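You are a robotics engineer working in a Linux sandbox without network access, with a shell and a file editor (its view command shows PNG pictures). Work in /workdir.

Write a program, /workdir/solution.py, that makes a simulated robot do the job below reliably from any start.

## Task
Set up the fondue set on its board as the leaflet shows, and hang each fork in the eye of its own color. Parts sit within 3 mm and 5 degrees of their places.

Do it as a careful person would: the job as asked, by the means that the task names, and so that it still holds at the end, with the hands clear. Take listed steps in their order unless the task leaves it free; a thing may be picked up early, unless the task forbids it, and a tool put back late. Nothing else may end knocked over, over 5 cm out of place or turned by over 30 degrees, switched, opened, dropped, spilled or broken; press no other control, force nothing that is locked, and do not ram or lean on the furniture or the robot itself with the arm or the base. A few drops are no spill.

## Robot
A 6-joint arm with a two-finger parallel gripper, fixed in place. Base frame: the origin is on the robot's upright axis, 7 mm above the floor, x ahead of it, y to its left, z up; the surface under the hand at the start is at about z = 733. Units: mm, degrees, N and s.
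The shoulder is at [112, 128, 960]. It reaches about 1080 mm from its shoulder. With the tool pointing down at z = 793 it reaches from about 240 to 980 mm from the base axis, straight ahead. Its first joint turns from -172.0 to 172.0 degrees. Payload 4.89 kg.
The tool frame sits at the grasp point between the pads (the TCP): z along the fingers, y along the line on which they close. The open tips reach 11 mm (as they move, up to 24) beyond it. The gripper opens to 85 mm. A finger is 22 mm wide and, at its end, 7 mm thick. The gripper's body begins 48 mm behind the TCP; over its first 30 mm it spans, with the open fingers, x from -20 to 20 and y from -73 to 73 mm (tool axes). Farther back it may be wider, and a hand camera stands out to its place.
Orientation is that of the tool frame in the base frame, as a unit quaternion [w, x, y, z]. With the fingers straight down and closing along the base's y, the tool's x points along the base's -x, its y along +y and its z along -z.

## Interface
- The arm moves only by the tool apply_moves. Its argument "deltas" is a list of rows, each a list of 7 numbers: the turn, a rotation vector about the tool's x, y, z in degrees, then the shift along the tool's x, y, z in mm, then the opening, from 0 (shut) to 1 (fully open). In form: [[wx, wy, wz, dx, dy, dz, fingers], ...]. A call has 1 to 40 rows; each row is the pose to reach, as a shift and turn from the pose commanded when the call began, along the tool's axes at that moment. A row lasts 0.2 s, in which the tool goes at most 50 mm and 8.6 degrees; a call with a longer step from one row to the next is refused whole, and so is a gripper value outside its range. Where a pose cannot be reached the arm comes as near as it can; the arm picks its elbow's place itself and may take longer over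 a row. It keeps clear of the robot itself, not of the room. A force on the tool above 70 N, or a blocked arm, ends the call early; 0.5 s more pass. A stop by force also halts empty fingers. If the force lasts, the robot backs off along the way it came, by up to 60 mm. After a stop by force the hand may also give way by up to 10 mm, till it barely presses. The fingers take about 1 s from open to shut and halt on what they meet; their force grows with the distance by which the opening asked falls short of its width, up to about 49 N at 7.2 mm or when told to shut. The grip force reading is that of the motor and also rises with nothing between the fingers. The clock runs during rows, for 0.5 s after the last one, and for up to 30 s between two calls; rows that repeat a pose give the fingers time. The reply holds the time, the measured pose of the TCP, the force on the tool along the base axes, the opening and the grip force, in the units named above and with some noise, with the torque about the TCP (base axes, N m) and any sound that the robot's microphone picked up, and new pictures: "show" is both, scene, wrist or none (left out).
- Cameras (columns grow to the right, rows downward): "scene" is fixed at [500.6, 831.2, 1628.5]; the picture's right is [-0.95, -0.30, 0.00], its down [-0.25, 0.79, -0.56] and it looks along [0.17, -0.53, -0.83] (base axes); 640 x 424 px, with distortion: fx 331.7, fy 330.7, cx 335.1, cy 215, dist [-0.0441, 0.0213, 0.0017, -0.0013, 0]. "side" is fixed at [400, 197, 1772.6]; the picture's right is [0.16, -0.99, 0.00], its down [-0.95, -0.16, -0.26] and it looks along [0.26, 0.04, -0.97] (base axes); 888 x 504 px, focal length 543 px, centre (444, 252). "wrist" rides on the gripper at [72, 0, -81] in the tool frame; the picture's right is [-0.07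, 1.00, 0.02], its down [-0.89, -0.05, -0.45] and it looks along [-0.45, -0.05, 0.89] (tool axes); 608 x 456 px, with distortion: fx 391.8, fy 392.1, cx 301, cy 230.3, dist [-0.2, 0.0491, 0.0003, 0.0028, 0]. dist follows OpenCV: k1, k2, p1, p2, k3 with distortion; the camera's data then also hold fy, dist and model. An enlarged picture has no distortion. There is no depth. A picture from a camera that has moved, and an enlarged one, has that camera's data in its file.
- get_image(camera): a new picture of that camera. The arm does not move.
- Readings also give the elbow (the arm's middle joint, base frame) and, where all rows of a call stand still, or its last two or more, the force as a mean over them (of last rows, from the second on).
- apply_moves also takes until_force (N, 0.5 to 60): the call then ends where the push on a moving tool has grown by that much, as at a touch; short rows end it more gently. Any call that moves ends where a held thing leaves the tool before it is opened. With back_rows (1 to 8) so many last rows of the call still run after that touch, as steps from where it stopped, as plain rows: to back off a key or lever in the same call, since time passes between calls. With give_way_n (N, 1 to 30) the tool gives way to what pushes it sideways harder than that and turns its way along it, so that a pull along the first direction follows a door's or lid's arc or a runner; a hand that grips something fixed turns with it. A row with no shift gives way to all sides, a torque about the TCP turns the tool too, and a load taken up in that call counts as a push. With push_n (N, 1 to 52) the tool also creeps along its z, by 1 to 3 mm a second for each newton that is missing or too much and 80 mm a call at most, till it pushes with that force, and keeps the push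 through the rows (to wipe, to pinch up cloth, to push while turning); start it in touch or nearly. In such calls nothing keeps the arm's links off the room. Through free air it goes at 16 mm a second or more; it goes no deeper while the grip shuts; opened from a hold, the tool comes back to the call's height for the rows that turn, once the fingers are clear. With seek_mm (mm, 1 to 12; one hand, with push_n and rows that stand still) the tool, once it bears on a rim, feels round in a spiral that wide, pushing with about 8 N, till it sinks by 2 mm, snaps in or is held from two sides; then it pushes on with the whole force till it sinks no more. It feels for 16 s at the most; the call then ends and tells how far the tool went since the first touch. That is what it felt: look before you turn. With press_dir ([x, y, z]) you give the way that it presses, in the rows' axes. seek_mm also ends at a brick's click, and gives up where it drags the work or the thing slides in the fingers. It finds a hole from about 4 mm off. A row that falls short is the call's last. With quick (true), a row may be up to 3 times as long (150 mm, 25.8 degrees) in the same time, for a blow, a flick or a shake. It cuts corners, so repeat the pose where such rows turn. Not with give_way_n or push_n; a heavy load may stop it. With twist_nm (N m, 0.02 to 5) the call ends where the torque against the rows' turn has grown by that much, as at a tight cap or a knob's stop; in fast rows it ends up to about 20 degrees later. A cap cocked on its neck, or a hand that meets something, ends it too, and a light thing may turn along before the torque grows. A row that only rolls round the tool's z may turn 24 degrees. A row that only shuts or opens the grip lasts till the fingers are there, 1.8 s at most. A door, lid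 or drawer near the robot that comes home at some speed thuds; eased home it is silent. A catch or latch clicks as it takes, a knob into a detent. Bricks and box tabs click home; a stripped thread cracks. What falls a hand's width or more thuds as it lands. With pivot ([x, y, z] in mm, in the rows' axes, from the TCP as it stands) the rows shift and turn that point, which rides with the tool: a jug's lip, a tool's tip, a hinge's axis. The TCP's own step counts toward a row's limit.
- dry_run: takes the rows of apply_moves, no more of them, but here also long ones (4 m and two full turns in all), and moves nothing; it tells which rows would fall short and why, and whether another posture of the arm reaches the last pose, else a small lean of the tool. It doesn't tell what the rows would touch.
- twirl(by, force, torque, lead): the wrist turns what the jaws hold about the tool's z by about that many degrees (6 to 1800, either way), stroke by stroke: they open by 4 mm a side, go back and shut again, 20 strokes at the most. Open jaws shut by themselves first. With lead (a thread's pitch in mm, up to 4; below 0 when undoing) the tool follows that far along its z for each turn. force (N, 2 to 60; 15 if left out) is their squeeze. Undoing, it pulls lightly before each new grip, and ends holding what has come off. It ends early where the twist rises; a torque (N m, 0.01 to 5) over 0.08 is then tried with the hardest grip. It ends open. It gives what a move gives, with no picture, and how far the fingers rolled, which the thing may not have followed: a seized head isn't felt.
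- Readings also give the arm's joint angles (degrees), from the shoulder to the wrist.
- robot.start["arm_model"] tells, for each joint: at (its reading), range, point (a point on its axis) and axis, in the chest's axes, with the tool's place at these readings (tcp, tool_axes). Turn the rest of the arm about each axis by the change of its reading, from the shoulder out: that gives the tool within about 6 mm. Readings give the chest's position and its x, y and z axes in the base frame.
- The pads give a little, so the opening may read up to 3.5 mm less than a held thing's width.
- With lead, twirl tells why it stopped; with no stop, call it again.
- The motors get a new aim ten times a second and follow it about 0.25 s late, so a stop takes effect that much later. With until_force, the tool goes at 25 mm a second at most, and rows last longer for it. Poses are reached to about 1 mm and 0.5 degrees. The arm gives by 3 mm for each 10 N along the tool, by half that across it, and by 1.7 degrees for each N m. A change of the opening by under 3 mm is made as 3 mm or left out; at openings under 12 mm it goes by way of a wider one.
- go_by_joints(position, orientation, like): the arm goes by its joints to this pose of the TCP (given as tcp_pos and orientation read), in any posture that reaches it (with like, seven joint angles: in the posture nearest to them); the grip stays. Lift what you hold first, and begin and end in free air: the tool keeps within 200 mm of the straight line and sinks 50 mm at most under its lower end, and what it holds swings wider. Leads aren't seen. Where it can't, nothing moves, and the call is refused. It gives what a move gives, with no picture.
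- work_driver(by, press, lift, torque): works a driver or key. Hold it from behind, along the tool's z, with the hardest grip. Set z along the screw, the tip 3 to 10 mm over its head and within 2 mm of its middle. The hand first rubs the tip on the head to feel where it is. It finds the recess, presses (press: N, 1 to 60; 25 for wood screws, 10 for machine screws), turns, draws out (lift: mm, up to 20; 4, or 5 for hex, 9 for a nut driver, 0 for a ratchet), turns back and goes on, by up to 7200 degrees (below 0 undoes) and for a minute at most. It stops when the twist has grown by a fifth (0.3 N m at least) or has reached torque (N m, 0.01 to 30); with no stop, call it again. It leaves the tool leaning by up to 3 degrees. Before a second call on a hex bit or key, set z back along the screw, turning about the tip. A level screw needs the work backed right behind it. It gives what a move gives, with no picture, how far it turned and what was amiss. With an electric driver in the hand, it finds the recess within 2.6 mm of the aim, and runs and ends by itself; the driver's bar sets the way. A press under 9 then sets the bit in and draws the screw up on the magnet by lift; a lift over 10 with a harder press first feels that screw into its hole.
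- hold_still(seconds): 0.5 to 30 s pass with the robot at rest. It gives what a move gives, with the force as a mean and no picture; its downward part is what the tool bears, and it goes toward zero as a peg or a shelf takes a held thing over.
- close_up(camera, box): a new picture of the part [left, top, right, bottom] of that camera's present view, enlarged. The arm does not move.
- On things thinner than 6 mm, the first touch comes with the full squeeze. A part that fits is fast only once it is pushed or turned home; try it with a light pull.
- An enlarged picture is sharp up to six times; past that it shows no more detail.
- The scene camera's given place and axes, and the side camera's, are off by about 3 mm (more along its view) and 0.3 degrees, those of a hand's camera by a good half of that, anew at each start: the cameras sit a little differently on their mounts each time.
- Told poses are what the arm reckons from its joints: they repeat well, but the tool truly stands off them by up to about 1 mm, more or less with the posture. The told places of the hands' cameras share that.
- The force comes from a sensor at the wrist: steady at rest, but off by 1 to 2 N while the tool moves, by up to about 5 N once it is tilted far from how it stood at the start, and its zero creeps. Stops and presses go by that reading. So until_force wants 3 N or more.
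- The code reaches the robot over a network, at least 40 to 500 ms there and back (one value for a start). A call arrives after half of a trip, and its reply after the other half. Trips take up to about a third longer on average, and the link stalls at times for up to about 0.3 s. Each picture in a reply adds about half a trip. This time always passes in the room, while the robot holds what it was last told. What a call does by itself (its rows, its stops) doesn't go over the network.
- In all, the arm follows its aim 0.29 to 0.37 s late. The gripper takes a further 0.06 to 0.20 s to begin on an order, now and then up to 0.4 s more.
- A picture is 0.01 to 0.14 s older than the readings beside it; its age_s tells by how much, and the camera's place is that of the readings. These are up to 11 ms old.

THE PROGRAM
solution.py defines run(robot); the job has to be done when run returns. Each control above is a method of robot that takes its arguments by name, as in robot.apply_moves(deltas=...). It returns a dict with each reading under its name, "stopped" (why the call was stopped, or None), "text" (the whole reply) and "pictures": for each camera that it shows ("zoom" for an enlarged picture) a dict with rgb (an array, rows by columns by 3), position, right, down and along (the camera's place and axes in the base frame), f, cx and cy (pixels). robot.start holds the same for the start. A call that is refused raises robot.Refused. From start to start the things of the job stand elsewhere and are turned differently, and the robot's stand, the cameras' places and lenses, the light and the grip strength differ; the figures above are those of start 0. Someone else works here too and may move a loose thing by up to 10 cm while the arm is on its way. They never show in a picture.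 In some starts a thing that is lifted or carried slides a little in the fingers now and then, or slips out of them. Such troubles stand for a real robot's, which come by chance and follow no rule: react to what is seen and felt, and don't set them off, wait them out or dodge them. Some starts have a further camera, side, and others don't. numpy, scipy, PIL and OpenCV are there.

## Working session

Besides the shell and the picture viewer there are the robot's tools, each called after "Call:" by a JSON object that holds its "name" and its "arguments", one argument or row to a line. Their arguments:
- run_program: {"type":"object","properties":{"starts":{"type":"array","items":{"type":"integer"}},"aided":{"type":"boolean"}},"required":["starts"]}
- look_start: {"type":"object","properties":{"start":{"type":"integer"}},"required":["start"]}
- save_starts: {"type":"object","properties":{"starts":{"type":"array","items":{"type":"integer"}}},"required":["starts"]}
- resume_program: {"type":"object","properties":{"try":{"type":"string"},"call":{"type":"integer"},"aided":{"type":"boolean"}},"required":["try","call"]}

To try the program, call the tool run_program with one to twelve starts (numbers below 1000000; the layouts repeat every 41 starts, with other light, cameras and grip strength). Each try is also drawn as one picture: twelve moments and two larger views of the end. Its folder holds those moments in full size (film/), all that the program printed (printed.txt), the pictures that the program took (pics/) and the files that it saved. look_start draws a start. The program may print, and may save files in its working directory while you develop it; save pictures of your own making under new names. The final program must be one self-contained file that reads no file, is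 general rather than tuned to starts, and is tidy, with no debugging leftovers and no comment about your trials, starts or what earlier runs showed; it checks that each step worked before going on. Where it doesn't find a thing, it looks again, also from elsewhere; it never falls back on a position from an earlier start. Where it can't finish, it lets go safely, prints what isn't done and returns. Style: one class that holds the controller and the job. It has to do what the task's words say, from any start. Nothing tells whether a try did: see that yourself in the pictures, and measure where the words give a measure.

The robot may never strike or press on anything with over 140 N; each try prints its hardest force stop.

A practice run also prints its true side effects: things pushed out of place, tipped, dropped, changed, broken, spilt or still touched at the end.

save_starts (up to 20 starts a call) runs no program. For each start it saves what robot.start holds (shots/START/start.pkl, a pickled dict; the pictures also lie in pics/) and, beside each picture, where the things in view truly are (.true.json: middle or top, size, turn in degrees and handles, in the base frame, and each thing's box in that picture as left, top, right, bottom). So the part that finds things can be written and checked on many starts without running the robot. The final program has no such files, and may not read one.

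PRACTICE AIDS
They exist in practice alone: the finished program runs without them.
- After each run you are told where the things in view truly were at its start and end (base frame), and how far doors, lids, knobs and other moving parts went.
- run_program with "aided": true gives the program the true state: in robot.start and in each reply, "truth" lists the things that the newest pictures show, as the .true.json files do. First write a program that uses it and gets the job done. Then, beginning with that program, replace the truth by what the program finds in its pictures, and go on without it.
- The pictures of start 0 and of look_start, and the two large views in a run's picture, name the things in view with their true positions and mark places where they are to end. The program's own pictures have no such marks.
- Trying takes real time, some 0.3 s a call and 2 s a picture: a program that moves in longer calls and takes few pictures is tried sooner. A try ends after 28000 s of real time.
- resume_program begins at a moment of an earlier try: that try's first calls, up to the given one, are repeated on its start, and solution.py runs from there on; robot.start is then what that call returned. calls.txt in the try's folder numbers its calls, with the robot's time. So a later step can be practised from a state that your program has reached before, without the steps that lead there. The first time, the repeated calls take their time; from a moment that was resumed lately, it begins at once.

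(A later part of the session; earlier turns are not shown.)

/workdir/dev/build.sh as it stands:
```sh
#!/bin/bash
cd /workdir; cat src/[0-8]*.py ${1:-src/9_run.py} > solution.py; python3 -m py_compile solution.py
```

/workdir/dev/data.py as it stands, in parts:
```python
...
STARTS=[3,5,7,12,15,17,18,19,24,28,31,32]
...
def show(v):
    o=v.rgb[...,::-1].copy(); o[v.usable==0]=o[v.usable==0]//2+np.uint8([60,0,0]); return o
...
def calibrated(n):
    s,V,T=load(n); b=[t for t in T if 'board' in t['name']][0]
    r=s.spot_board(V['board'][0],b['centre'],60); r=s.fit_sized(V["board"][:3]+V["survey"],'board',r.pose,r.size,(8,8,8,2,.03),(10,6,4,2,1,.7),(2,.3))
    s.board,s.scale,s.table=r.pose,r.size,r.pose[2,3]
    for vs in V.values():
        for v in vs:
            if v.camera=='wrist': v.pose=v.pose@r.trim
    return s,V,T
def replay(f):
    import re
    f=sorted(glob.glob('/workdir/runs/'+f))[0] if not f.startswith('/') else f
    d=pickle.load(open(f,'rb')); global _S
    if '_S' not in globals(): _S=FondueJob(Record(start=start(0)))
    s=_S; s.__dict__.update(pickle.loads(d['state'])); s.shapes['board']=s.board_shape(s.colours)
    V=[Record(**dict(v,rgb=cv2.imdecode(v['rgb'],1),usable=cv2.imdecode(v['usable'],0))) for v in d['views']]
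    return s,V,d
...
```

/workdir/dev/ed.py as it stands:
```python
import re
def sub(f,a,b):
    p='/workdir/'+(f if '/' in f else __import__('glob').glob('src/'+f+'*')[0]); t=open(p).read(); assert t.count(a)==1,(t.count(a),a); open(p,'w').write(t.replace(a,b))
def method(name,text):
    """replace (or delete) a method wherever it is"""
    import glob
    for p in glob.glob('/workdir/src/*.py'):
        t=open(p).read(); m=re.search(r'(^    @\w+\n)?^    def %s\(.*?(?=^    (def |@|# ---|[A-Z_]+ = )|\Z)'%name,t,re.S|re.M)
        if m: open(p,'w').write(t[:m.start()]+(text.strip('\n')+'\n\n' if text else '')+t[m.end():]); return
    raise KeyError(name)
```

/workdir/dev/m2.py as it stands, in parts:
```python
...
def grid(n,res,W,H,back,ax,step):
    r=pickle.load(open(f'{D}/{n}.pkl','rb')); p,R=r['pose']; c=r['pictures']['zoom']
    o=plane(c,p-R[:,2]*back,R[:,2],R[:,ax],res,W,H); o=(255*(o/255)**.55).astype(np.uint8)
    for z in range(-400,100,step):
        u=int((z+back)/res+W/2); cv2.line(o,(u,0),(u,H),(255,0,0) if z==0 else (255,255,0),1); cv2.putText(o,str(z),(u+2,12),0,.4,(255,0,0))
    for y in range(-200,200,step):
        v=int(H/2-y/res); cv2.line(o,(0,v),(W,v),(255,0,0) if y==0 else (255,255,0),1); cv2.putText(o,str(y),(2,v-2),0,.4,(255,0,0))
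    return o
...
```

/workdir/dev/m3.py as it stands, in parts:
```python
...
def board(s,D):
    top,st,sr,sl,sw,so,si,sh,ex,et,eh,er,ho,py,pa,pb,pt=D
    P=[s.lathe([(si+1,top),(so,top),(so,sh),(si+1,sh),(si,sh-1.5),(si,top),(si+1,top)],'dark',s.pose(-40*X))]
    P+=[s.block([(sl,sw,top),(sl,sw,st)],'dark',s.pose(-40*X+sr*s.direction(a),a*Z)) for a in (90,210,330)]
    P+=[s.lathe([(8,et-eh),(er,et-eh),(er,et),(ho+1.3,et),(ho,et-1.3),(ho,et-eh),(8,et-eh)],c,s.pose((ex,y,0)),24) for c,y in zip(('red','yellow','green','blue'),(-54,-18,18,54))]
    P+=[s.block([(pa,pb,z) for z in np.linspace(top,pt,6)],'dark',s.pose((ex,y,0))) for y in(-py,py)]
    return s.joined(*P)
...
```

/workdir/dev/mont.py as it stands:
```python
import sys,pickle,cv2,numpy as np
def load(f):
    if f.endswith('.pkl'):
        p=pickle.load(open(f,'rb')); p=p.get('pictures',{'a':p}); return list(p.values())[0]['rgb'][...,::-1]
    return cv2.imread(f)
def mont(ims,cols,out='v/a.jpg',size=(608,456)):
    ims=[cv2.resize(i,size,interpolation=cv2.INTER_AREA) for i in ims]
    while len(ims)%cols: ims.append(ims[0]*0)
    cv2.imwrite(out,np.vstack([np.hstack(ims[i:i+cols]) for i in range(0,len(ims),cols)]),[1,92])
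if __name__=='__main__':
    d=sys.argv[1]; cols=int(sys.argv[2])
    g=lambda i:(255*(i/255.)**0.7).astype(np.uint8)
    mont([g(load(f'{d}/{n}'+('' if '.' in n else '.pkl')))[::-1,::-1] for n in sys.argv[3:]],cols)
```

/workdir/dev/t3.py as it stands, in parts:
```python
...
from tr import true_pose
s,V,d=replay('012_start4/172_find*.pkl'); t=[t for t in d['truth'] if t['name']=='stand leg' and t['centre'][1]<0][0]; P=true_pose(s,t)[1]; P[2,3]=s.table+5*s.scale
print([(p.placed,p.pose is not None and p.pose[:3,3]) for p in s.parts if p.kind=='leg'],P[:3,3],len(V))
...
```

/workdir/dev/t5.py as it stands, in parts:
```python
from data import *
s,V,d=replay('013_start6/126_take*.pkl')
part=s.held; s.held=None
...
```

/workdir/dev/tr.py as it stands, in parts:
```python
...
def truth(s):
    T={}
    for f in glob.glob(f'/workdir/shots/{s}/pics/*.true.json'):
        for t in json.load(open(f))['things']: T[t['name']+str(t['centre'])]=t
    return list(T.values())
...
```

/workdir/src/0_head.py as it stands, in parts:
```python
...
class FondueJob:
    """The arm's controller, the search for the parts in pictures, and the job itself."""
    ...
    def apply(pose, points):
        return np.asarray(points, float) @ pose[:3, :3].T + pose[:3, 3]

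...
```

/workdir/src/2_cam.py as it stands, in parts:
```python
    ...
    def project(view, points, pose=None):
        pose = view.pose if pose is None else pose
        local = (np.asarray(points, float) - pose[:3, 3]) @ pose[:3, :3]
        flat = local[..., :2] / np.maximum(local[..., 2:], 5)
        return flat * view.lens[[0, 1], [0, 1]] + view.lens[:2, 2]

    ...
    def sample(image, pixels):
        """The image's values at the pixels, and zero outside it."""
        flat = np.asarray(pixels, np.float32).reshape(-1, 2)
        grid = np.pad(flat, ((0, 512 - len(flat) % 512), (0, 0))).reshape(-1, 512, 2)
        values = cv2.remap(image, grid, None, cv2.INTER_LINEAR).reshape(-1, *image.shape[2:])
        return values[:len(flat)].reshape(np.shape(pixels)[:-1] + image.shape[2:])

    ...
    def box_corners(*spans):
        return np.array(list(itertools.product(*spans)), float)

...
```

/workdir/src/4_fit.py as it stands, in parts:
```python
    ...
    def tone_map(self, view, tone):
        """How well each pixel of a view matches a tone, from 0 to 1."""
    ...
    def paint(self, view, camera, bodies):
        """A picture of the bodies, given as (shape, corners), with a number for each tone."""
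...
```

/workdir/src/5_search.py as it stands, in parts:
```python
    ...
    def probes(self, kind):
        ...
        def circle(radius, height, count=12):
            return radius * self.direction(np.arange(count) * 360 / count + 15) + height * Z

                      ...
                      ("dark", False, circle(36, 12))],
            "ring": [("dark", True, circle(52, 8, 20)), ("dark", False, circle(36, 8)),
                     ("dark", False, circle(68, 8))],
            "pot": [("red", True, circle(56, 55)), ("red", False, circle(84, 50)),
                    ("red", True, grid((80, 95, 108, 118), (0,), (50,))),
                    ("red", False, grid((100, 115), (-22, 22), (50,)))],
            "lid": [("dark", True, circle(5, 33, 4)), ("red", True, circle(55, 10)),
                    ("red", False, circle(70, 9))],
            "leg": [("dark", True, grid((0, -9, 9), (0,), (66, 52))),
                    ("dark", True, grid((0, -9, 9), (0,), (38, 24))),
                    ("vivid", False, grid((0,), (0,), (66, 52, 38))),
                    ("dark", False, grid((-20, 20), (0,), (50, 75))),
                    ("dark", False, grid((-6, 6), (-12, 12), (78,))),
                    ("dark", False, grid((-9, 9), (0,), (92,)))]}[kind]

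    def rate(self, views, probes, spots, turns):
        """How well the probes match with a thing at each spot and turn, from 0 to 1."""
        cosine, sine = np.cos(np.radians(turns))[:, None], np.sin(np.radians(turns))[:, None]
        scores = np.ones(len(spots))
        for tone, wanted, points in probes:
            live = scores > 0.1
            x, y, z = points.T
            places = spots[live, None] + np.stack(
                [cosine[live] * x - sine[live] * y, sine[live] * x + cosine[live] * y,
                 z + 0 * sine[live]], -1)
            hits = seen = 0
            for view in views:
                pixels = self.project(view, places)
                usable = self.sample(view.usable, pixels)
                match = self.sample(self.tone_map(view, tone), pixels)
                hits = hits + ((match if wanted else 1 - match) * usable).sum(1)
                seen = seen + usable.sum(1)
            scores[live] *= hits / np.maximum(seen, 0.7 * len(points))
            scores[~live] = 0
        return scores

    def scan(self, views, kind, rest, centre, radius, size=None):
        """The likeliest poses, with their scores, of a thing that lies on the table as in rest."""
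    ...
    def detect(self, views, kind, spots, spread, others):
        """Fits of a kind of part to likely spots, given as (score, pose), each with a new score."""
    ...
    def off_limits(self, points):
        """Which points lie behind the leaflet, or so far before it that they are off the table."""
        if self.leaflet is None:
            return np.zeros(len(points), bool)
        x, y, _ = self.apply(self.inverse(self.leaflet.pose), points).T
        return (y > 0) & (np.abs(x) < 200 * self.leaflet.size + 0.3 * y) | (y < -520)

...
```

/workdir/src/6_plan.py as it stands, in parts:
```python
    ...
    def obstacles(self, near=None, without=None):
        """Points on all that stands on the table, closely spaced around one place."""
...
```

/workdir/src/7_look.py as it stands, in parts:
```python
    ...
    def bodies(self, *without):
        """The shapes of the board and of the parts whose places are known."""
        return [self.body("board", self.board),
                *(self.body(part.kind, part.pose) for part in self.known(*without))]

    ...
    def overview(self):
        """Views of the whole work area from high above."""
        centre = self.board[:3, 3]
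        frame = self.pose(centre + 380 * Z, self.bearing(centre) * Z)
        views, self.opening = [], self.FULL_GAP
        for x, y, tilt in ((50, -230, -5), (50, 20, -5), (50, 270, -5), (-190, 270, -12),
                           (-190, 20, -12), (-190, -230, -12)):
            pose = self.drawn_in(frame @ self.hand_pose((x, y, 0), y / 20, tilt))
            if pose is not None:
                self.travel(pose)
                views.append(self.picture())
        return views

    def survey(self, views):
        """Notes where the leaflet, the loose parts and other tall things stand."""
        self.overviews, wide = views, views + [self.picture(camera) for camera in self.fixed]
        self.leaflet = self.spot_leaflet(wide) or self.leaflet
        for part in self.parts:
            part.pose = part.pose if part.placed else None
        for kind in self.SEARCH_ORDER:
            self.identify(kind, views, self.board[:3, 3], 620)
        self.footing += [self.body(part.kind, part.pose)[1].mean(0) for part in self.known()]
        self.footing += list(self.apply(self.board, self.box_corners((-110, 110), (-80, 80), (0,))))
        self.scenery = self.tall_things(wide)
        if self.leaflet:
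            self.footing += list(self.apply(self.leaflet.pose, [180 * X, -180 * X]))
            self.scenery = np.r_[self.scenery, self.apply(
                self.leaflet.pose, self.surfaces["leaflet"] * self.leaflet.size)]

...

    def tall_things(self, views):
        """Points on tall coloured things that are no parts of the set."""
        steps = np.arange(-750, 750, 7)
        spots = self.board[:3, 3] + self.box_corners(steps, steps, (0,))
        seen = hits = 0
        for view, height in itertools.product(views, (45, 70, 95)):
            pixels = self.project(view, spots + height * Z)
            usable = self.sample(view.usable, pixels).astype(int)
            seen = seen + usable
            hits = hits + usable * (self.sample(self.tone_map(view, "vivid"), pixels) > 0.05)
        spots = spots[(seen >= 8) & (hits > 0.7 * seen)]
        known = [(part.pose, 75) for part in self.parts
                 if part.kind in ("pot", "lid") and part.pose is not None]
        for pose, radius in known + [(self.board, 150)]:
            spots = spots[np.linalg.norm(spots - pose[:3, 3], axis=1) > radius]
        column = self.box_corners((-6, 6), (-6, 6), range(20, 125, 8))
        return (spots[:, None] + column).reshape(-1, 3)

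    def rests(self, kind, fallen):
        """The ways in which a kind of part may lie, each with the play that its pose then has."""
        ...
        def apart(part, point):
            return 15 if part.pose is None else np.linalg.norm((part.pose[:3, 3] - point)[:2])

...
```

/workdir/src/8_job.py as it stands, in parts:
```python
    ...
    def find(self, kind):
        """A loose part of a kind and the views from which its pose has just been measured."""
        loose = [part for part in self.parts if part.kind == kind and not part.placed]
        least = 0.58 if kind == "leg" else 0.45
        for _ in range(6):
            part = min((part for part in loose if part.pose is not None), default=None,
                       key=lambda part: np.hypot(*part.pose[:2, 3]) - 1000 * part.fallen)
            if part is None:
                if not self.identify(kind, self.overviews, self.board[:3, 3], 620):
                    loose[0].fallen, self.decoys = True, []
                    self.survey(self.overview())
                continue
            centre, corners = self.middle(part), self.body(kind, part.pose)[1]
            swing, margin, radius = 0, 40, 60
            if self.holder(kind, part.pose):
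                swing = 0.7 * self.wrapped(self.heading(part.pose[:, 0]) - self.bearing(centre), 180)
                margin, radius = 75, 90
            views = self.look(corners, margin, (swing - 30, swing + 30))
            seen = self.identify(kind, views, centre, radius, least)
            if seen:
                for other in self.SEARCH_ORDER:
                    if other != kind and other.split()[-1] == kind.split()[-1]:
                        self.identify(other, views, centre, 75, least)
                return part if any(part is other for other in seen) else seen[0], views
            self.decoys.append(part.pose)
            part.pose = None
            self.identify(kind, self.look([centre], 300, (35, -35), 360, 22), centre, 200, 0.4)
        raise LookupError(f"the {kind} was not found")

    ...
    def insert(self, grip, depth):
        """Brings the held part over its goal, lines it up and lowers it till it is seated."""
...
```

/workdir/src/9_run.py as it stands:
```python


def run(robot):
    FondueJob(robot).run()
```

View /workdir/v/a.jpg

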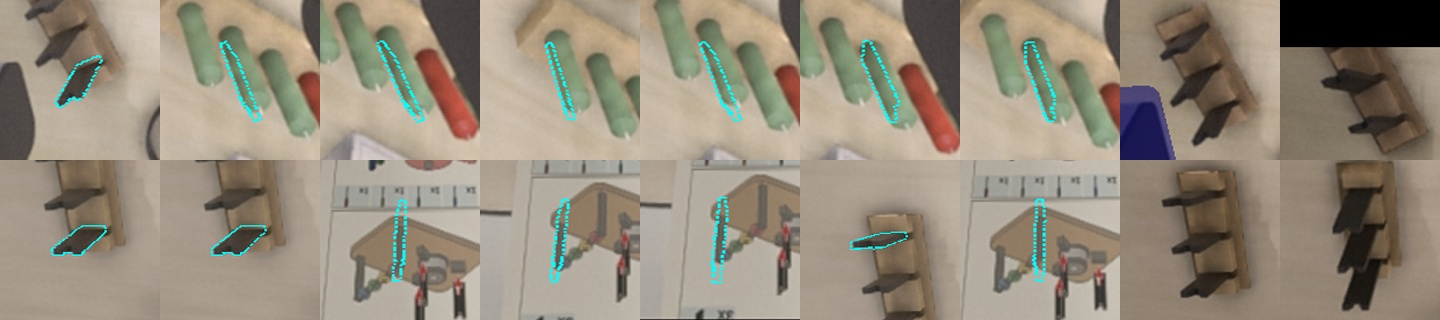

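```bash
cd /workdir; grep -n '"vivid", False' src/5_search.py; cat > dev/t7.py <<'E'
from data import *
def sets():
    for f in sorted(glob.glob('/workdir/runs/013_start*/*survey.pkl')):
        s,V,d=replay(f); yield f[18:24],s,[v for v in V if v.camera=='wrist'],d['truth']
    for n in STARTS:
        s,V,T=calibrated(n); W=[v for v in V['survey'] if v.camera=='wrist']; yield n,s,W,T
base=FondueJob.probes; grid=FondueJob.box_corners
def variant(k):
    def probes(s,kind):
        p=base(s,kind)
        if kind=='leg':
            if k==1: p[2]=("black", True, grid((0,-7,7), (0,), (66, 52)))
            if k==2: p=[("black", True, grid((0,-9,9), (0,), (66, 52))),p[1]]+[('black',False,q[2]) for q in p[3:]]
        return p
    return probes
for n,s,V,T in sets():
    T=[np.array(t['centre']) for t in T if t['name']=='stand leg']
    rest,play=s.rests('leg',False)[0]
    for k in (1,2):
        FondueJob.probes=variant(k)
        sp=s.scan(V,'leg',rest,s.board[:3,3],620); F=s.detect(V,'leg',sp,play,[])
        def lab(x):
            d=[np.linalg.norm(s.apply(x.pose,40*Z)-c) for c in T]; return 'ABC'[np.argmin(d)] if min(d)<6 else ''
        print(n,k,' '.join('%s%.0f/%.0f'%(lab(x),100*a[0],100*x.support) for a,x in sorted(zip(sp,F),key=lambda q:-q[1].score)[:6]))
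E
python dev/t7.py
```

```text
32:                    ("black", False, circle(21, 22)), ("vivid", False, circle(18, 22))],
44:                    ("vivid", False, grid((0,), (0,), (66, 52, 38))),
start0 1 C48/80 B45/80 64/38 A29/80 43/34 34/38
start0 2 B75/85 C76/82 A75/80 94/39 A43/85 45/64
start4 1 C68/89 C56/88 A42/79 47/61 42/66 B33/76
start4 2 C73/92 C59/91 A59/78 C41/89 52/61 49/60
start6 1 C60/91 C59/89 42/51 C30/66 B23/78 36/46
start6 2 C69/90 C59/88 63/51 C39/66 A30/79 B30/79
3 1 C72/82 C54/87 C50/84 62/50 59/41 57/34
3 2 C75/67 C61/82 C52/83 79/45 74/48 71/45
5 1 C63/79 B47/69 50/62 C41/62 53/45 47/48
5 2 B89/88 A81/93 B83/74 C76/79 78/72 96/50
7 1 C75/87 C61/95 48/52 56/44 C38/64 36/57
7 2 C75/92 C75/89 A59/92 69/56 80/48 B46/80
12 1 C67/92 C47/93 B42/86 A36/76 35/75 48/51
12 2 C74/94 B77/90 A76/75 46/77 55/64 78/43
15 1 C82/89 C80/92 A65/84 B61/88 B55/90 60/40
15 2 C88/89 A95/81 B86/88 C86/87 B78/89 69/52
17 1 C75/72 C47/96 A27/97 34/68 52/42 45/43
17 2 C75/75 A57/95 C49/90 68/42 47/55 60/42
18 1 C69/81 C60/86 A39/81 59/46 43/45 37/51
18 2 A66/77 C54/88 A66/71 C70/66 66/63 40/92
19 1 B85/98 C85/94 A74/92 A62/100 C46/97 64/43
19 2 B99/96 A92/100 A88/100 B91/95 C90/95 53/83
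24 1 54/60 58/49 58/48 56/48 33/70 39/48
24 2 81/51 86/45 73/50 40/73 61/47 46/62
28 1 B85/94 A90/78 C71/98 C47/99 A55/80 44/51
28 2 B99/91 C82/96 A100/75 A74/73 71/59 59/51
31 1 C75/90 C65/92 B42/77 A33/84 51/44 57/38
31 2 C75/88 A69/81 B67/70 59/61 68/53 80/37
32 1 C70/89 C38/77 63/40 47/42 37/43 32/49
32 2 C73/89 A67/75 46/89 B49/79 59/54 56/48
```

```bash
cd /workdir; python - <<'E'
import sys; sys.path.insert(0,'dev')
from ed import *
t=open('src/5_search.py').read()
a=t.index('            "leg": [("dark", True'); b=t.index('    def rate(')
t=t[:a]+'''            "leg": [("black", True, grid((0, -9, 9), (0,), (66, 52))),
                    ("dark", True, grid((0, -9, 9), (0,), (38, 24))),
                    ("black", False, grid((-20, 20), (0,), (50, 75))),
                    ("black", False, grid((-6, 6), (-12, 12), (78,))),
                    ("black", False, grid((-9, 9), (0,), (92,)))]}[kind]

'''+t[b:]
open('src/5_search.py','w').write(t)
sub('7','''        loose = [part for part in self.parts
                 if part.kind == kind and not part.placed and apart(part, centre) < radius]
        if not loose:
            return []''','''        loose = [part for part in self.parts if part.kind == kind and not part.placed]
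        if not any(apart(part, centre) < radius for part in loose):
            return []''')
E
dev/build.sh dev/off_tail.py; cat > dev/t8.py <<'E'
from data import *
s,V,T=calibrated(24); W=[v for v in V['survey'] if v.camera=='wrist']
for t in T: print(t['name'],t['centre'],t['yaw'],end='; ')
cv2.imwrite('v/a.jpg',cv2.resize(np.vstack([np.hstack([show(v) for v in W[i:i+3]]) for i in (0,3)]),None,fx=.7,fy=.7,interpolation=cv2.INTER_AREA))
E
python dev/t8.py; dev/build.sh dev/log_tail.py
```

```text
fondue board [656.0, 196.0, 786.0] -88.0; burner cup [519.0, 280.0, 745.0] 25.0; burner cover [519.0, 147.0, 740.0] 34.0; stand leg [774.0, -192.0, 774.0] 81.0; stand leg [810.0, -198.0, 774.0] 81.0; stand leg [847.0, -204.0, 774.0] 81.0; stand ring [813.0, -88.0, 740.0] -159.0; fondue pot [587.0, 482.0, 761.0] -91.0; pot lid [564.0, -73.0, 750.0] 39.0; green fondue fork [708.0, 523.0, 751.0] 160.0; red fondue fork [782.0, 508.0, 751.0] 168.0; blue fondue fork [824.0, 499.0, 751.0] 179.0; yellow fondue fork [732.0, 518.0, 751.0] 155.0; leg rack [810.0, -198.0, 742.0] -9.0; fondue leaflet [1008.0, 183.0, 869.0] -90.0; fork rest [765.0, 530.0, 741.0] 168.0; drip pan [510.0, 666.0, 740.0] -113.0; green candle [756.0, 668.0, 791.0] -87.0; green candle [754.0, 713.0, 791.0] -87.0; Traceback (most recent call last):
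  File "/workdir/dev/t8.py", line 4, in <module>
    cv2.imwrite('v/a.jpg',cv2.resize(np.vstack([np.hstack([show(v) for v in W[i:i+3]]) for i in (0,3)]),None,fx=.7,fy=.7,interpolation=cv2.INTER_AREA))
                                                ~~~~~~~~~^^^^^^^^^^^^^^^^^^^^^^^^^^^^^
    return _nx.concatenate(arrs, 1, dtype=dtype, casting=casting)
           ~~~~~~~~~~~~~~~^^^^^^^^^^^^^^^^^^^^^^^^^^^^^^^^^^^^^^^
ValueError: need at least one array to concatenate
```

View /workdir/v/a.jpg

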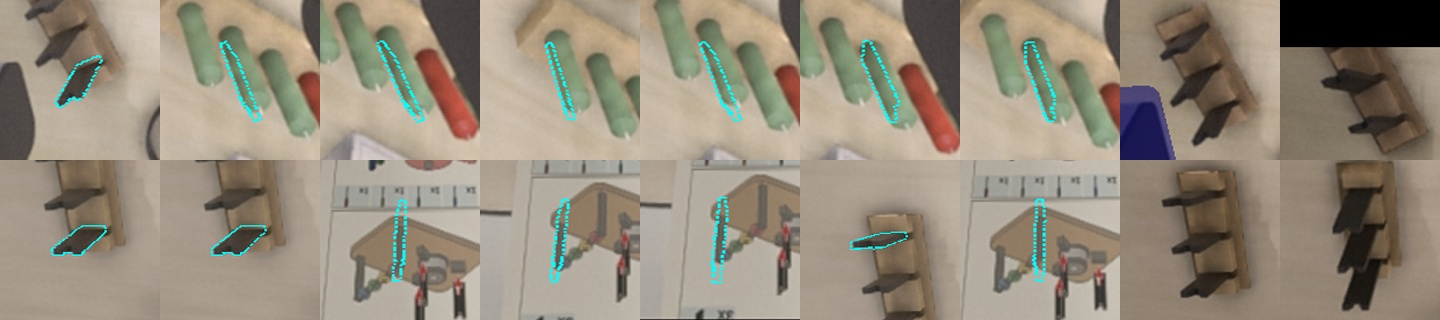

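Call:
{"name": "run_program", "arguments": {
  "starts": [0,4,1],
  "aided": true
}}

```text
start 0: the program ran to its end; ended at 1150 s after 406 calls; force stops 0; side effects: none; picture: runs/014_start0/film.png
truly, at the start (base frame, mm): fondue board middle [712.0, 311.0, 788.0], turned 66.0 degrees; burner cup middle [517.0, 378.0, 746.0], turned -168.0 degrees; burner cover middle [536.0, 231.0, 741.0], turned 95.0 degrees; stand leg middle [742.0, -100.0, 775.0], turned 122.0 degrees; stand leg middle [780.0, -88.0, 775.0], turned 124.0 degrees; stand leg middle [811.0, -66.0, 775.0], turned 124.0 degrees; stand ring middle [871.0, 49.0, 740.0], turned -106.0 degrees; fondue pot middle [566.0, 660.0, 763.0], turned -172.0 degrees; pot lid middle [748.0, 589.0, 751.0], turned 85.0 degrees; green fondue fork middle [621.0, 83.0, 752.0], turned -103.0 degrees; red fondue fork middle [632.0, 143.0, 752.0], turned -95.0 degrees; blue fondue fork middle [600.0, -7.0, 752.0], turned -103.0 degrees; yellow fondue fork middle [607.0, 50.0, 752.0], turned -113.0 degrees; fork rest middle [596.0, 65.0, 742.0], turned -103.0 degrees; leg rack middle [780.0, -88.0, 743.0], turned 34.0 degrees
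truly, at the end (base frame, mm): fondue board middle [712.0, 311.0, 788.0], turned 66.0 degrees; burner cup middle [698.0, 276.0, 761.0], turned -168.0 degrees; burner cover middle [698.0, 277.0, 776.0], turned 125.0 degrees; stand leg middle [652.0, 296.0, 786.0], turned 156.0 degrees; stand leg middle [702.0, 228.0, 786.0], turned 96.0 degrees; stand leg middle [737.0, 306.0, 786.0], turned 36.0 degrees; stand ring middle [697.0, 277.0, 824.0], turned -91.0 degrees; fondue pot middle [694.0, 246.0, 854.0], turned 84.0 degrees; pot lid middle [697.0, 276.0, 895.0], turned 70.0 degrees; green fondue fork middle [621.0, 83.0, 752.0], turned -103.0 degrees; red fondue fork middle [632.0, 143.0, 752.0], turned -95.0 degrees; blue fondue fork middle [704.0, 417.0, 827.0], turned 67.0 degrees; yellow fondue fork middle [607.0, 50.0, 752.0], turned -113.0 degrees; fork rest middle [596.0, 65.0, 742.0], turned -103.0 degrees
red fork: there is no good way to grip it
red fork: there is no good way to grip it
red fork: there is no good way to grip it
red fork: there is no good way to grip it
red fork: there is no good way to grip it
red fork: there is no good way to grip it
red fork: there is no good way to grip it
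red fork: there is no good way to grip it
yellow fork: there is no good way to grip it
yellow fork: there is no good way to grip it
yellow fork: there is no good way to grip it
yellow fork: there is no good way to grip it
yellow fork: there is no good way to grip it
yellow fork: there is no good way to grip it
yellow fork: there is no good way to grip it
yellow fork: there is no good way to grip it
green fork: there is no good way to grip it
green fork: there is no good way to grip it
green fork: there is no good way to grip it
green fork: there is no good way to grip it
green fork: there is no good way to grip it
green fork: there is no good way to grip it
green fork: there is no good way to grip it
green fork: there is no good way to grip it
Not done: green fork, yellow fork, red fork

start 4: the program ran to its end; ended at 1320 s after 411 calls; force stops 0; side effects: none; picture: runs/014_start4/film.png
truly, at the start (base frame, mm): fondue board middle [709.0, 234.0, 798.0], turned -106.0 degrees; burner cup middle [546.0, 183.0, 758.0], turned 85.0 degrees; burner cover middle [530.0, 332.0, 753.0], turned 51.0 degrees; stand leg middle [840.0, -115.0, 786.0], turned 101.0 degrees; stand leg middle [877.0, -108.0, 786.0], turned -78.0 degrees; stand leg middle [913.0, -101.0, 786.0], turned -80.0 degrees; stand ring middle [835.0, 72.0, 752.0], turned 25.0 degrees; fondue pot middle [552.0, 531.0, 774.0], turned 111.0 degrees; pot lid middle [748.0, 538.0, 763.0], turned 10.0 degrees; green fondue fork middle [645.0, -109.0, 766.0], turned -85.0 degrees; red fondue fork middle [648.0, -79.0, 766.0], turned -91.0 degrees; blue fondue fork middle [649.0, 16.0, 766.0], turned -83.0 degrees; yellow fondue fork middle [644.0, -20.0, 766.0], turned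 -81.0 degrees; fork rest middle [628.0, -58.0, 754.0], turned -91.0 degrees
truly, at the end (base frame, mm): fondue board middle [710.0, 234.0, 798.0], turned -106.0 degrees; burner cup middle [720.0, 270.0, 772.0], turned 130.0 degrees; burner cover middle [720.0, 270.0, 787.0], turned 51.0 degrees; stand leg middle [766.0, 256.0, 796.0], turned 164.0 degrees; stand leg middle [708.0, 316.0, 797.0], turned -76.0 degrees; stand leg middle [686.0, 236.0, 797.0], turned 44.0 degrees; stand ring middle [720.0, 269.0, 833.0], turned 40.0 degrees; fondue pot middle [719.0, 300.0, 863.0], turned -86.0 degrees; pot lid middle [720.0, 270.0, 903.0], turned -5.0 degrees; green fondue fork middle [645.0, -109.0, 766.0], turned -85.0 degrees; red fondue fork middle [648.0, -79.0, 766.0], turned -91.0 degrees; blue fondue fork middle [732.0, 134.0, 836.0], turned 74.0 degrees; yellow fondue fork middle [644.0, -20.0, 766.0], turned -81.0 degrees; fork rest middle [628.0, -58.0, 754.0], turned -91.0 degrees
green fork: there is no good way to grip it
green fork: there is no good way to grip it
green fork: there is no good way to grip it
green fork: there is no good way to grip it
green fork: there is no good way to grip it
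green fork: there is no good way to grip it
green fork: there is no good way to grip it
green fork: there is no good way to grip it
yellow fork: there is no good way to grip it
yellow fork: there is no good way to grip it
yellow fork: there is no good way to grip it
yellow fork: there is no good way to grip it
yellow fork: there is no good way to grip it
yellow fork: there is no good way to grip it
yellow fork: there is no good way to grip it
yellow fork: there is no good way to grip it
red fork: there is no good way to grip it
red fork: there is no good way to grip it
red fork: there is no good way to grip it
red fork: there is no good way to grip it
red fork: there is no good way to grip it
red fork: there is no good way to grip it
red fork: there is no good way to grip it
red fork: there is no good way to grip it
Not done: green fork, yellow fork, red fork

start 1: the program ran to its end; ended at 547 s after 250 calls; force stops 0; side effects: none; picture: runs/014_start1/film.png
truly, at the start (base frame, mm): fondue board middle [840.0, 278.0, 792.0], turned -88.0 degrees; burner cup middle [708.0, 201.0, 752.0], turned 37.0 degrees; burner cover middle [705.0, 327.0, 747.0], turned 20.0 degrees; stand leg middle [872.0, -195.0, 780.0], turned 88.0 degrees; stand leg middle [909.0, -196.0, 780.0], turned 86.0 degrees; stand leg middle [947.0, -197.0, 780.0], turned 88.0 degrees; stand ring middle [895.0, -27.0, 746.0], turned 77.0 degrees; fondue pot middle [757.0, 576.0, 768.0], turned 93.0 degrees; pot lid middle [921.0, 501.0, 757.0], turned 24.0 degrees; green fondue fork middle [724.0, 0.0, 760.0], turned -100.0 degrees; red fondue fork middle [675.0, -122.0, 760.0], turned -100.0 degrees; blue fondue fork middle [696.0, -77.0, 760.0], turned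 -110.0 degrees; yellow fondue fork middle [710.0, -38.0, 760.0], turned -110.0 degrees
truly, at the end (base frame, mm): fondue board middle [840.0, 278.0, 792.0], turned -88.0 degrees; burner cup middle [839.0, 315.0, 766.0], turned 97.0 degrees; burner cover middle [839.0, 315.0, 781.0], turned 21.0 degrees; stand leg middle [887.0, 317.0, 790.0], turned -178.0 degrees; stand leg middle [813.0, 356.0, 790.0], turned 122.0 degrees; stand leg middle [816.0, 273.0, 790.0], turned 62.0 degrees; stand ring middle [838.0, 316.0, 827.0], turned 107.0 degrees; fondue pot middle [827.0, 343.0, 858.0], turned -68.0 degrees; pot lid middle [921.0, 501.0, 757.0], turned 24.0 degrees; green fondue fork middle [724.0, 0.0, 760.0], turned -100.0 degrees; red fondue fork middle [675.0, -122.0, 760.0], turned -100.0 degrees; blue fondue fork middle [696.0, -77.0, 760.0], turned -110.0 degrees; yellow fondue fork middle [710.0, -38.0, 760.0], turned -110.0 degrees
lid: there is no good way to grip it
lid: there is no good way to grip it
lid: there is no good way to grip it
lid: there is no good way to grip it
lid: there is no good way to grip it
lid: there is no good way to grip it
lid: there is no good way to grip it
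lid: there is no good way to grip it
Not done: lid, blue fork, green fork, yellow fork, red fork
```

```bash
cd /workdir; dev/build.sh dev/off_tail.py; cat >> dev/data.py <<'E'
def topmap(s,pts=None,k=.45,marks=()):
    pts=s.obstacles() if pts is None else pts; o=np.full((int(1000*k),int(1400*k),3),255,np.uint8)
    uv=lambda p:(int((1000-p[1])*k),int((1300-p[0])*k))
    for p in pts[np.argsort(pts[:,2])]:
        c=cv2.applyColorMap(np.uint8([[min(255,max(0,p[2]-s.table))]]),cv2.COLORMAP_JET)[0,0].tolist(); cv2.circle(o,uv(p),1,c,-1)
    for p in marks: cv2.circle(o,uv(p),3,(0,0,0),1)
    return o
E
cat > dev/t8.py <<'E'
from data import *
o=[]
for f in ['014_start0/*find_red*.pkl','014_start1/*find_lid*.pkl']:
    s,V,d=replay(f); o.append(topmap(s))
cv2.imwrite('v/a.jpg',np.hstack(o))
E
python dev/t8.py; grep -A12 "FIND blue" runs/014_start[04]/log.txt | cut -c25-220; grep -h -c . runs/014*/log.txt;  grep -h "survey\|SETB" runs/014*/log.txt | grep -v "no good"
```

```text
#375 t1076 c340 FIND blue fork err[ 0.7 -0.9  1.7] tilt 89.4/90 yaw -103/-103
#375 t1076 c343   plan blue fork cost 15/37 tilt 44 gap 26
#385 t1099 c343   take [78.6 79.  77.4] err[ 0.4 -0.5  1.6] tilt 89.4/90 yaw -103/-103 gap 12.5/12.3 [ 0.8 -0.5  0.3]
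#390 t1110 c344   held slid 2.7 [55, 55, 50, 31, 22, 16] prior err[-1.6  1.1 -0.2] tilt 0.1/1 yaw 66/66 post err[-0.1  0.2  1.7] tilt 0.3/1 yaw 66/66
#394 t1113 c345   held slid 0.2 [76, 64, 59, 50, 21, 30] prior err[-0.3 -0.5  1.7] tilt 0.3/1 yaw 66/66 post err[-0.4 -0.5  1.7] tilt 0.3/1 yaw 66/66
    #399 stop stopped in row 40: the force on the tool [0.7, -0.7, 0.5] gap 12.5 tcp [683.8, 424.9, 890.9]
#399 t1129 c345   lower short 2.2 xy [0.3 0.7] F [ 0.7 -0.7  0.5]
#405 t1145 c345   examine True [90, 89] off [ 0.6 -0.8  0.7] err[ 0.2 -0.9 -0.3] tilt 0.2/0 yaw 66/67
#406 t1150 c345 end

#245 t488 c33 FIND blue fork err[ 1.2  0.9 -0.7] tilt 89.9/90 yaw -83/-83
#245 t488 c38   plan blue fork None
#245 t488 c49   plan blue fork cost 38/98 tilt 45 gap 20
#255 t524 c50   take [83.8 82.5 88.3] err[ 1.8  0.  -0.6] tilt 89.9/90 yaw -83/-83 gap 12.2/12.0 [-0.6 -0.2 -0.1]
#264 t548 c50 FIND blue fork err[1.1 1.1 2. ] tilt 90.2/90 yaw -30/-30
#264 t548 c53   plan blue fork cost 15/33 tilt 45 gap 26
#271 t571 c54   take [76.5 93.8 31.8] err[0.1 0.9 1.9] tilt 90.2/90 yaw -30/-31 gap 12.2/12.0 [2.8 0.8 1.8]
#276 t580 c54   held slid 3.1 [64, 67, 53, 37, 44, 31] prior err[-2.2  0.3 -1.6] tilt 0.4/1 yaw 74/74 post err[ 0.3 -0.2 -1.1] tilt 0.8/1 yaw 74/74
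#280 t583 c54   held slid 0.5 [84, 72, 65, 43, 24, 33] prior err[ 0.8 -0.3  0.1] tilt 0.3/0 yaw 74/74 post err[ 0.4 -0.3  0. ] tilt 0.2/0 yaw 74/74
    #284 stop stopped in row 40: the force on the tool [1.9, 0.0, 3.1] gap 12.2 tcp [711.6, 139.8, 898.2]
#284 t596 c55   lower short -0.4 xy [-0.1 -0. ] F [1.9 0.  3.1]
#290 t608 c55   examine True [82, 84] off [-0.6 -0.3  0.8] err[0.5 0.3 0.8] tilt 0.0/0 yaw 74/74
#294 t617 c55 FIND green fork err[1.4 0.9 0.3] tilt 90.3/90 yaw -85/-85
#294 t617 c60   plan green fork None
#294 t617 c72   plan green fork None
#294 t617 c72 SETBACK there is no good way to grip it
#299 t643 c72 FIND green fork err[1.3 1.  0.3] tilt 90.3/90 yaw -85/-85
164
77
167
#23 t38 c15 survey missing [] leaflet 0.9 fixed ['scene', 'side'] scenery 10260 WRONG []
#23 t35 c15 survey missing [] leaflet 0.85 fixed ['scene', 'side'] scenery 14292 WRONG []
#23 t35 c15 survey missing [] leaflet 0.86 fixed ['scene', 'side'] scenery 9644 WRONG []
```

View /workdir/v/a.jpg

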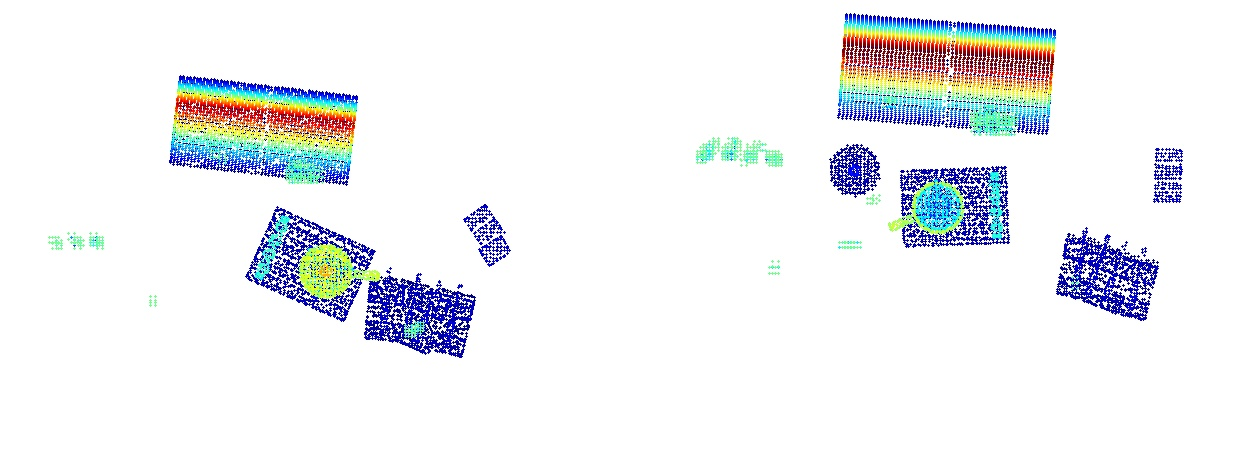

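```bash
cd /workdir; cat dev/tr.py | head -30; cat > dev/t8.py <<'E'
from data import *
from tr import truth
import collections
D=collections.defaultdict(list)
own=('fondue','burner','stand ','pot lid','leg rack','fork rest')
for n in range(40):
    T=truth(n); T=list(T.values()) if isinstance(T,dict) else T
    P=[t for t in T if any(w in t['name'] for w in own) and 'leaflet' not in t['name']]
    for t in T:
        if not any(w in t['name'] for w in own) and 'centre' in t:
            d,p=min((np.linalg.norm(np.subtract(t['centre'],p['centre'])[:2]),p['name']) for p in P)
            D[t['name']].append((round(d),p,n,t['size']))
for k,v in D.items(): print(k,len(v),sorted(v)[:2])
E
python dev/t8.py
```

```text
import json,pickle,glob,numpy as np,cv2
def truth(s):
    T={}
    for f in glob.glob(f'/workdir/shots/{s}/pics/*.true.json'):
        for t in json.load(open(f))['things']: T[t['name']+str(t['centre'])]=t
    return list(T.values())
def start(s): return pickle.load(open(f'/workdir/shots/{s}/start.pkl','rb'))
def true_pose(s,t):
    X,Y,Z=np.eye(3); k=s.scale; kind=t['name'].replace('fondue ','').replace('burner ','').replace('stand ','').replace('pot lid','lid')
    c={'cup':(0,0,14),'cover':(0,0,8.7),'ring':(0,0,8),'pot':(32,0,31.5),'lid':(0,0,19.5),'leg':(0,0,40),'board':(0,0,58)}.get(kind,(0,0,-18))
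    return kind,s.pose(t['centre'],t['yaw']*Z*(kind not in s.ROUND or t['tilt']!=0),t['tilt']*X)@s.pose(-np.array(c)*k)
drip pan 5 [(173, 'fondue pot', 11, [47.0, 47.0, 14.0]), (179, 'fondue pot', 18, [50.0, 50.0, 15.0])]
green candle 1 [(156, 'pot lid', 11, [21.0, 21.0, 111.0])]
```

```bash
cd /workdir; python - <<'E'
import sys; sys.path.insert(0,'dev')
from ed import *
method('tall_things','''
    def tall_things(self, views):
        """Points on tall coloured things that are no parts of the set."""
        steps = np.arange(-750, 750, 7)
        spots = self.board[:3, 3] + self.box_corners(steps, steps, (0,))
        spots, seen, hits = spots[~self.off_limits(spots)], 0, 0
        for view in views:
            own = self.paint(view, view.pose, self.bodies()) >= self.TONES.index("vivid")
            foreign = self.tone_map(view, "vivid") * ~ndimage.binary_dilation(own, iterations=5)
            for height in (45, 70, 95):
                pixels = self.project(view, spots + height * Z)
                usable = self.sample(view.usable, pixels).astype(int)
                seen, hits = seen + usable, hits + usable * (self.sample(foreign, pixels) > 0.05)
        column = self.box_corners((-6, 6), (-6, 6), range(20, 125, 8))
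        return (spots[(seen >= 8) & (hits > 0.7 * seen), None] + column).reshape(-1, 3)
''')
E
dev/build.sh dev/off_tail.py; cat > dev/t8.py <<'E'
from data import *
o=[]
for f in ['014_start0','014_start1','014_start4','013_start6']:
    s,V,d=replay(f+'/*survey.pkl'); s,_,_=replay(f+'/*find_cup.pkl'); s.scenery=s.tall_things(V); o.append(topmap(s,k=.25))
cv2.imwrite('v/a.jpg',np.hstack(o))
E
python dev/t8.py; dev/build.sh dev/log_tail.py
```

```text
(no output)
```

View /workdir/v/a.jpg

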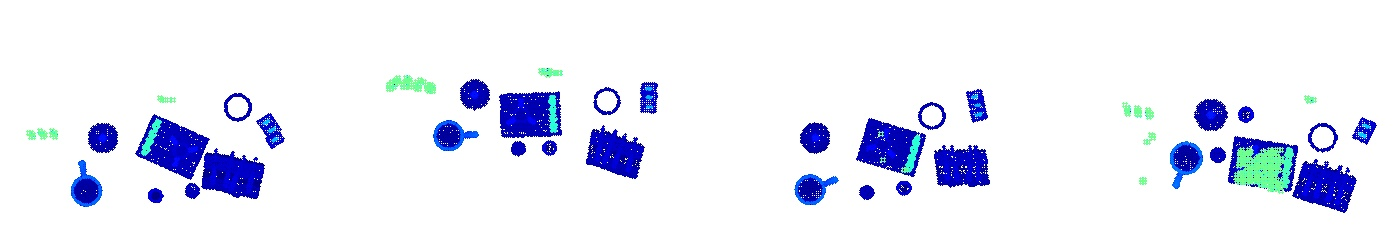

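```bash
cd /workdir; python - <<'E'
import sys; sys.path.insert(0,'dev')
from ed import *
sub('7','''        spots, seen, hits = spots[~self.off_limits(spots)], 0, 0
''','''        spots, seen, hits = spots[np.linalg.norm(spots - self.board[:3, 3], axis=1) > 250], 0, 0
''')
E
dev/build.sh dev/log_tail.py; python - <<'E'
import cv2,numpy as np
a=[cv2.imread(f'/workdir/runs/{r}/023_survey.jpg')[:,1216:2432] for r in ('014_start4','013_start6')]
cv2.imwrite('/workdir/v/a.jpg',cv2.resize(np.hstack(a),None,fx=.6,fy=.6,interpolation=cv2.INTER_AREA))
E
```

```text
(no output)
```

View /workdir/v/a.jpg

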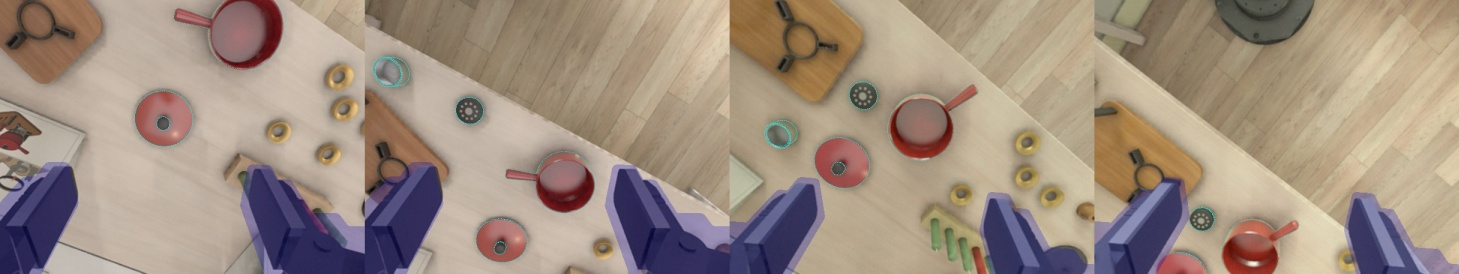

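```bash
cd /workdir; python - <<'E'
import sys; sys.path.insert(0,'dev')
from ed import *
sub('7','''((50, -230, -5), (50, 20, -5), (50, 270, -5), (-190, 270, -12),
                           (-190, 20, -12), (-190, -230, -12)):''','''((50, -230, -5), (50, 20, -5), (50, 270, -5), (80, 440, 8), (-60, 440, 5),
                           (-190, 270, -12), (-190, 20, -12), (-190, -230, -12)):''')
E
dev/build.sh dev/log_tail.py
```

```text
(no output)
```

Call:
{"name": "run_program", "arguments": {
  "starts": [0,1,24],
  "aided": true
}}

```text
start 0: the program ran to its end; ended at 815 s after 367 calls; force stops 0; side effects: none; picture: runs/015_start0/film.png
truly, at the start (base frame, mm): fondue board middle [712.0, 311.0, 788.0], turned 66.0 degrees; burner cup middle [517.0, 378.0, 746.0], turned -168.0 degrees; burner cover middle [536.0, 231.0, 741.0], turned 95.0 degrees; stand leg middle [742.0, -100.0, 775.0], turned 122.0 degrees; stand leg middle [780.0, -88.0, 775.0], turned 124.0 degrees; stand leg middle [811.0, -66.0, 775.0], turned 124.0 degrees; stand ring middle [871.0, 49.0, 740.0], turned -106.0 degrees; fondue pot middle [566.0, 660.0, 763.0], turned -172.0 degrees; pot lid middle [748.0, 589.0, 751.0], turned 85.0 degrees; green fondue fork middle [621.0, 83.0, 752.0], turned -103.0 degrees; red fondue fork middle [632.0, 143.0, 752.0], turned -95.0 degrees; blue fondue fork middle [600.0, -7.0, 752.0], turned -103.0 degrees; yellow fondue fork middle [607.0, 50.0, 752.0], turned -113.0 degrees; fork rest middle [596.0, 65.0, 742.0], turned -103.0 degrees; leg rack middle [780.0, -88.0, 743.0], turned 34.0 degrees
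truly, at the end (base frame, mm): fondue board middle [712.0, 311.0, 788.0], turned 66.0 degrees; burner cup middle [698.0, 277.0, 761.0], turned -168.0 degrees; burner cover middle [698.0, 276.0, 776.0], turned 124.0 degrees; stand leg middle [652.0, 296.0, 786.0], turned 156.0 degrees; stand leg middle [702.0, 228.0, 786.0], turned 96.0 degrees; stand leg middle [737.0, 306.0, 786.0], turned 36.0 degrees; stand ring middle [697.0, 277.0, 824.0], turned -91.0 degrees; fondue pot middle [694.0, 247.0, 854.0], turned 84.0 degrees; pot lid middle [697.0, 276.0, 895.0], turned 70.0 degrees; green fondue fork middle [734.0, 402.0, 827.0], turned 66.0 degrees; red fondue fork middle [797.0, 375.0, 827.0], turned 66.0 degrees; blue fondue fork middle [703.0, 416.0, 827.0], turned 66.0 degrees; yellow fondue fork middle [766.0, 388.0, 827.0], turned 66.0 degrees; fork rest middle [596.0, 65.0, 742.0], turned -103.0 degrees
The fondue set is set up.

start 1: the program ran to its end; ended at 963 s after 444 calls; force stops 0; side effects: none; picture: runs/015_start1/film.png
truly, at the start (base frame, mm): fondue board middle [840.0, 278.0, 792.0], turned -88.0 degrees; burner cup middle [708.0, 201.0, 752.0], turned 37.0 degrees; burner cover middle [705.0, 327.0, 747.0], turned 20.0 degrees; stand leg middle [872.0, -195.0, 780.0], turned 88.0 degrees; stand leg middle [909.0, -196.0, 780.0], turned 86.0 degrees; stand leg middle [947.0, -197.0, 780.0], turned 88.0 degrees; stand ring middle [895.0, -27.0, 746.0], turned 77.0 degrees; fondue pot middle [757.0, 576.0, 768.0], turned 93.0 degrees; pot lid middle [921.0, 501.0, 757.0], turned 24.0 degrees; green fondue fork middle [724.0, 0.0, 760.0], turned -100.0 degrees; red fondue fork middle [675.0, -122.0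, 760.0], turned -100.0 degrees; blue fondue fork middle [696.0, -77.0, 760.0], turned -110.0 degrees; yellow fondue fork middle [710.0, -38.0, 760.0], turned -110.0 degrees
truly, at the end (base frame, mm): fondue board middle [840.0, 278.0, 792.0], turned -88.0 degrees; burner cup middle [839.0, 315.0, 766.0], turned 97.0 degrees; burner cover middle [839.0, 315.0, 781.0], turned 21.0 degrees; stand leg middle [887.0, 317.0, 790.0], turned -178.0 degrees; stand leg middle [813.0, 356.0, 790.0], turned 122.0 degrees; stand leg middle [816.0, 273.0, 790.0], turned 62.0 degrees; stand ring middle [839.0, 315.0, 827.0], turned 106.0 degrees; fondue pot middle [828.0, 343.0, 858.0], turned -68.0 degrees; pot lid middle [838.0, 315.0, 897.0], turned 24.0 degrees; green fondue fork middle [861.0, 188.0, 830.0], turned 92.0 degrees; red fondue fork middle [793.0, 186.0, 830.0], turned 92.0 degrees; blue fondue fork middle [893.0, 189.0, 830.0], turned 92.0 degrees; yellow fondue fork middle [827.0, 187.0, 830.0], turned 92.0 degrees
The fondue set is set up.

start 24: the program ran to its end; ended at 1216 s after 546 calls; force stops 0; side effects: none; picture: runs/015_start24/film.png
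truly, at the start (base frame, mm): fondue board middle [656.0, 196.0, 786.0], turned -88.0 degrees; burner cup middle [519.0, 280.0, 745.0], turned 25.0 degrees; burner cover middle [519.0, 147.0, 740.0], turned 34.0 degrees; stand leg middle [774.0, -192.0, 774.0], turned 81.0 degrees; stand leg middle [810.0, -198.0, 774.0], turned 81.0 degrees; stand leg middle [847.0, -204.0, 774.0], turned 81.0 degrees; stand ring middle [813.0, -88.0, 740.0], turned -159.0 degrees; fondue pot middle [587.0, 482.0, 761.0], turned -91.0 degrees; pot lid middle [564.0, -73.0, 750.0], turned 39.0 degrees; green fondue fork middle [708.0, 523.0, 751.0], turned 160.0 degrees; red fondue fork middle [782.0, 508.0, 751.0], turned 168.0 degrees; blue fondue fork middle [824.0, 499.0, 751.0], turned 179.0 degrees; yellow fondue fork middle [732.0, 518.0, 751.0], turned 155.0 degrees; leg rack middle [810.0, -198.0, 742.0], turned -9.0 degrees
truly, at the end (base frame, mm): fondue board middle [656.0, 196.0, 786.0], turned -88.0 degrees; burner cup middle [655.0, 232.0, 760.0], turned 11.0 degrees; burner cover middle [655.0, 233.0, 774.0], turned 49.0 degrees; stand leg middle [703.0, 235.0, 784.0], turned -177.0 degrees; stand leg middle [629.0, 274.0, 784.0], turned 122.0 degrees; stand leg middle [632.0, 191.0, 784.0], turned 62.0 degrees; stand ring middle [655.0, 232.0, 821.0], turned -117.0 degrees; fondue pot middle [644.0, 260.0, 851.0], turned -67.0 degrees; pot lid middle [655.0, 233.0, 891.0], turned 85.0 degrees; green fondue fork middle [677.0, 106.0, 824.0], turned -84.0 degrees; red fondue fork middle [609.0, 104.0, 824.0], turned 2.0 degrees; blue fondue fork middle [710.0, 107.0, 824.0], turned -88.0 degrees; yellow fondue fork middle [643.0, 105.0, 824.0], turned 93.0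 degrees
cover: stopped in row 4: the held thing left the tool; the commanded pose is now the measured one
ring: stopped in row 4: the held thing left the tool; the commanded pose is now the measured one
yellow fork: stopped in row 12: the held thing left the tool; the commanded pose is now the measured one
yellow fork: it did not go into its place
red fork: the fingers did not close on it
The fondue set is set up.
```

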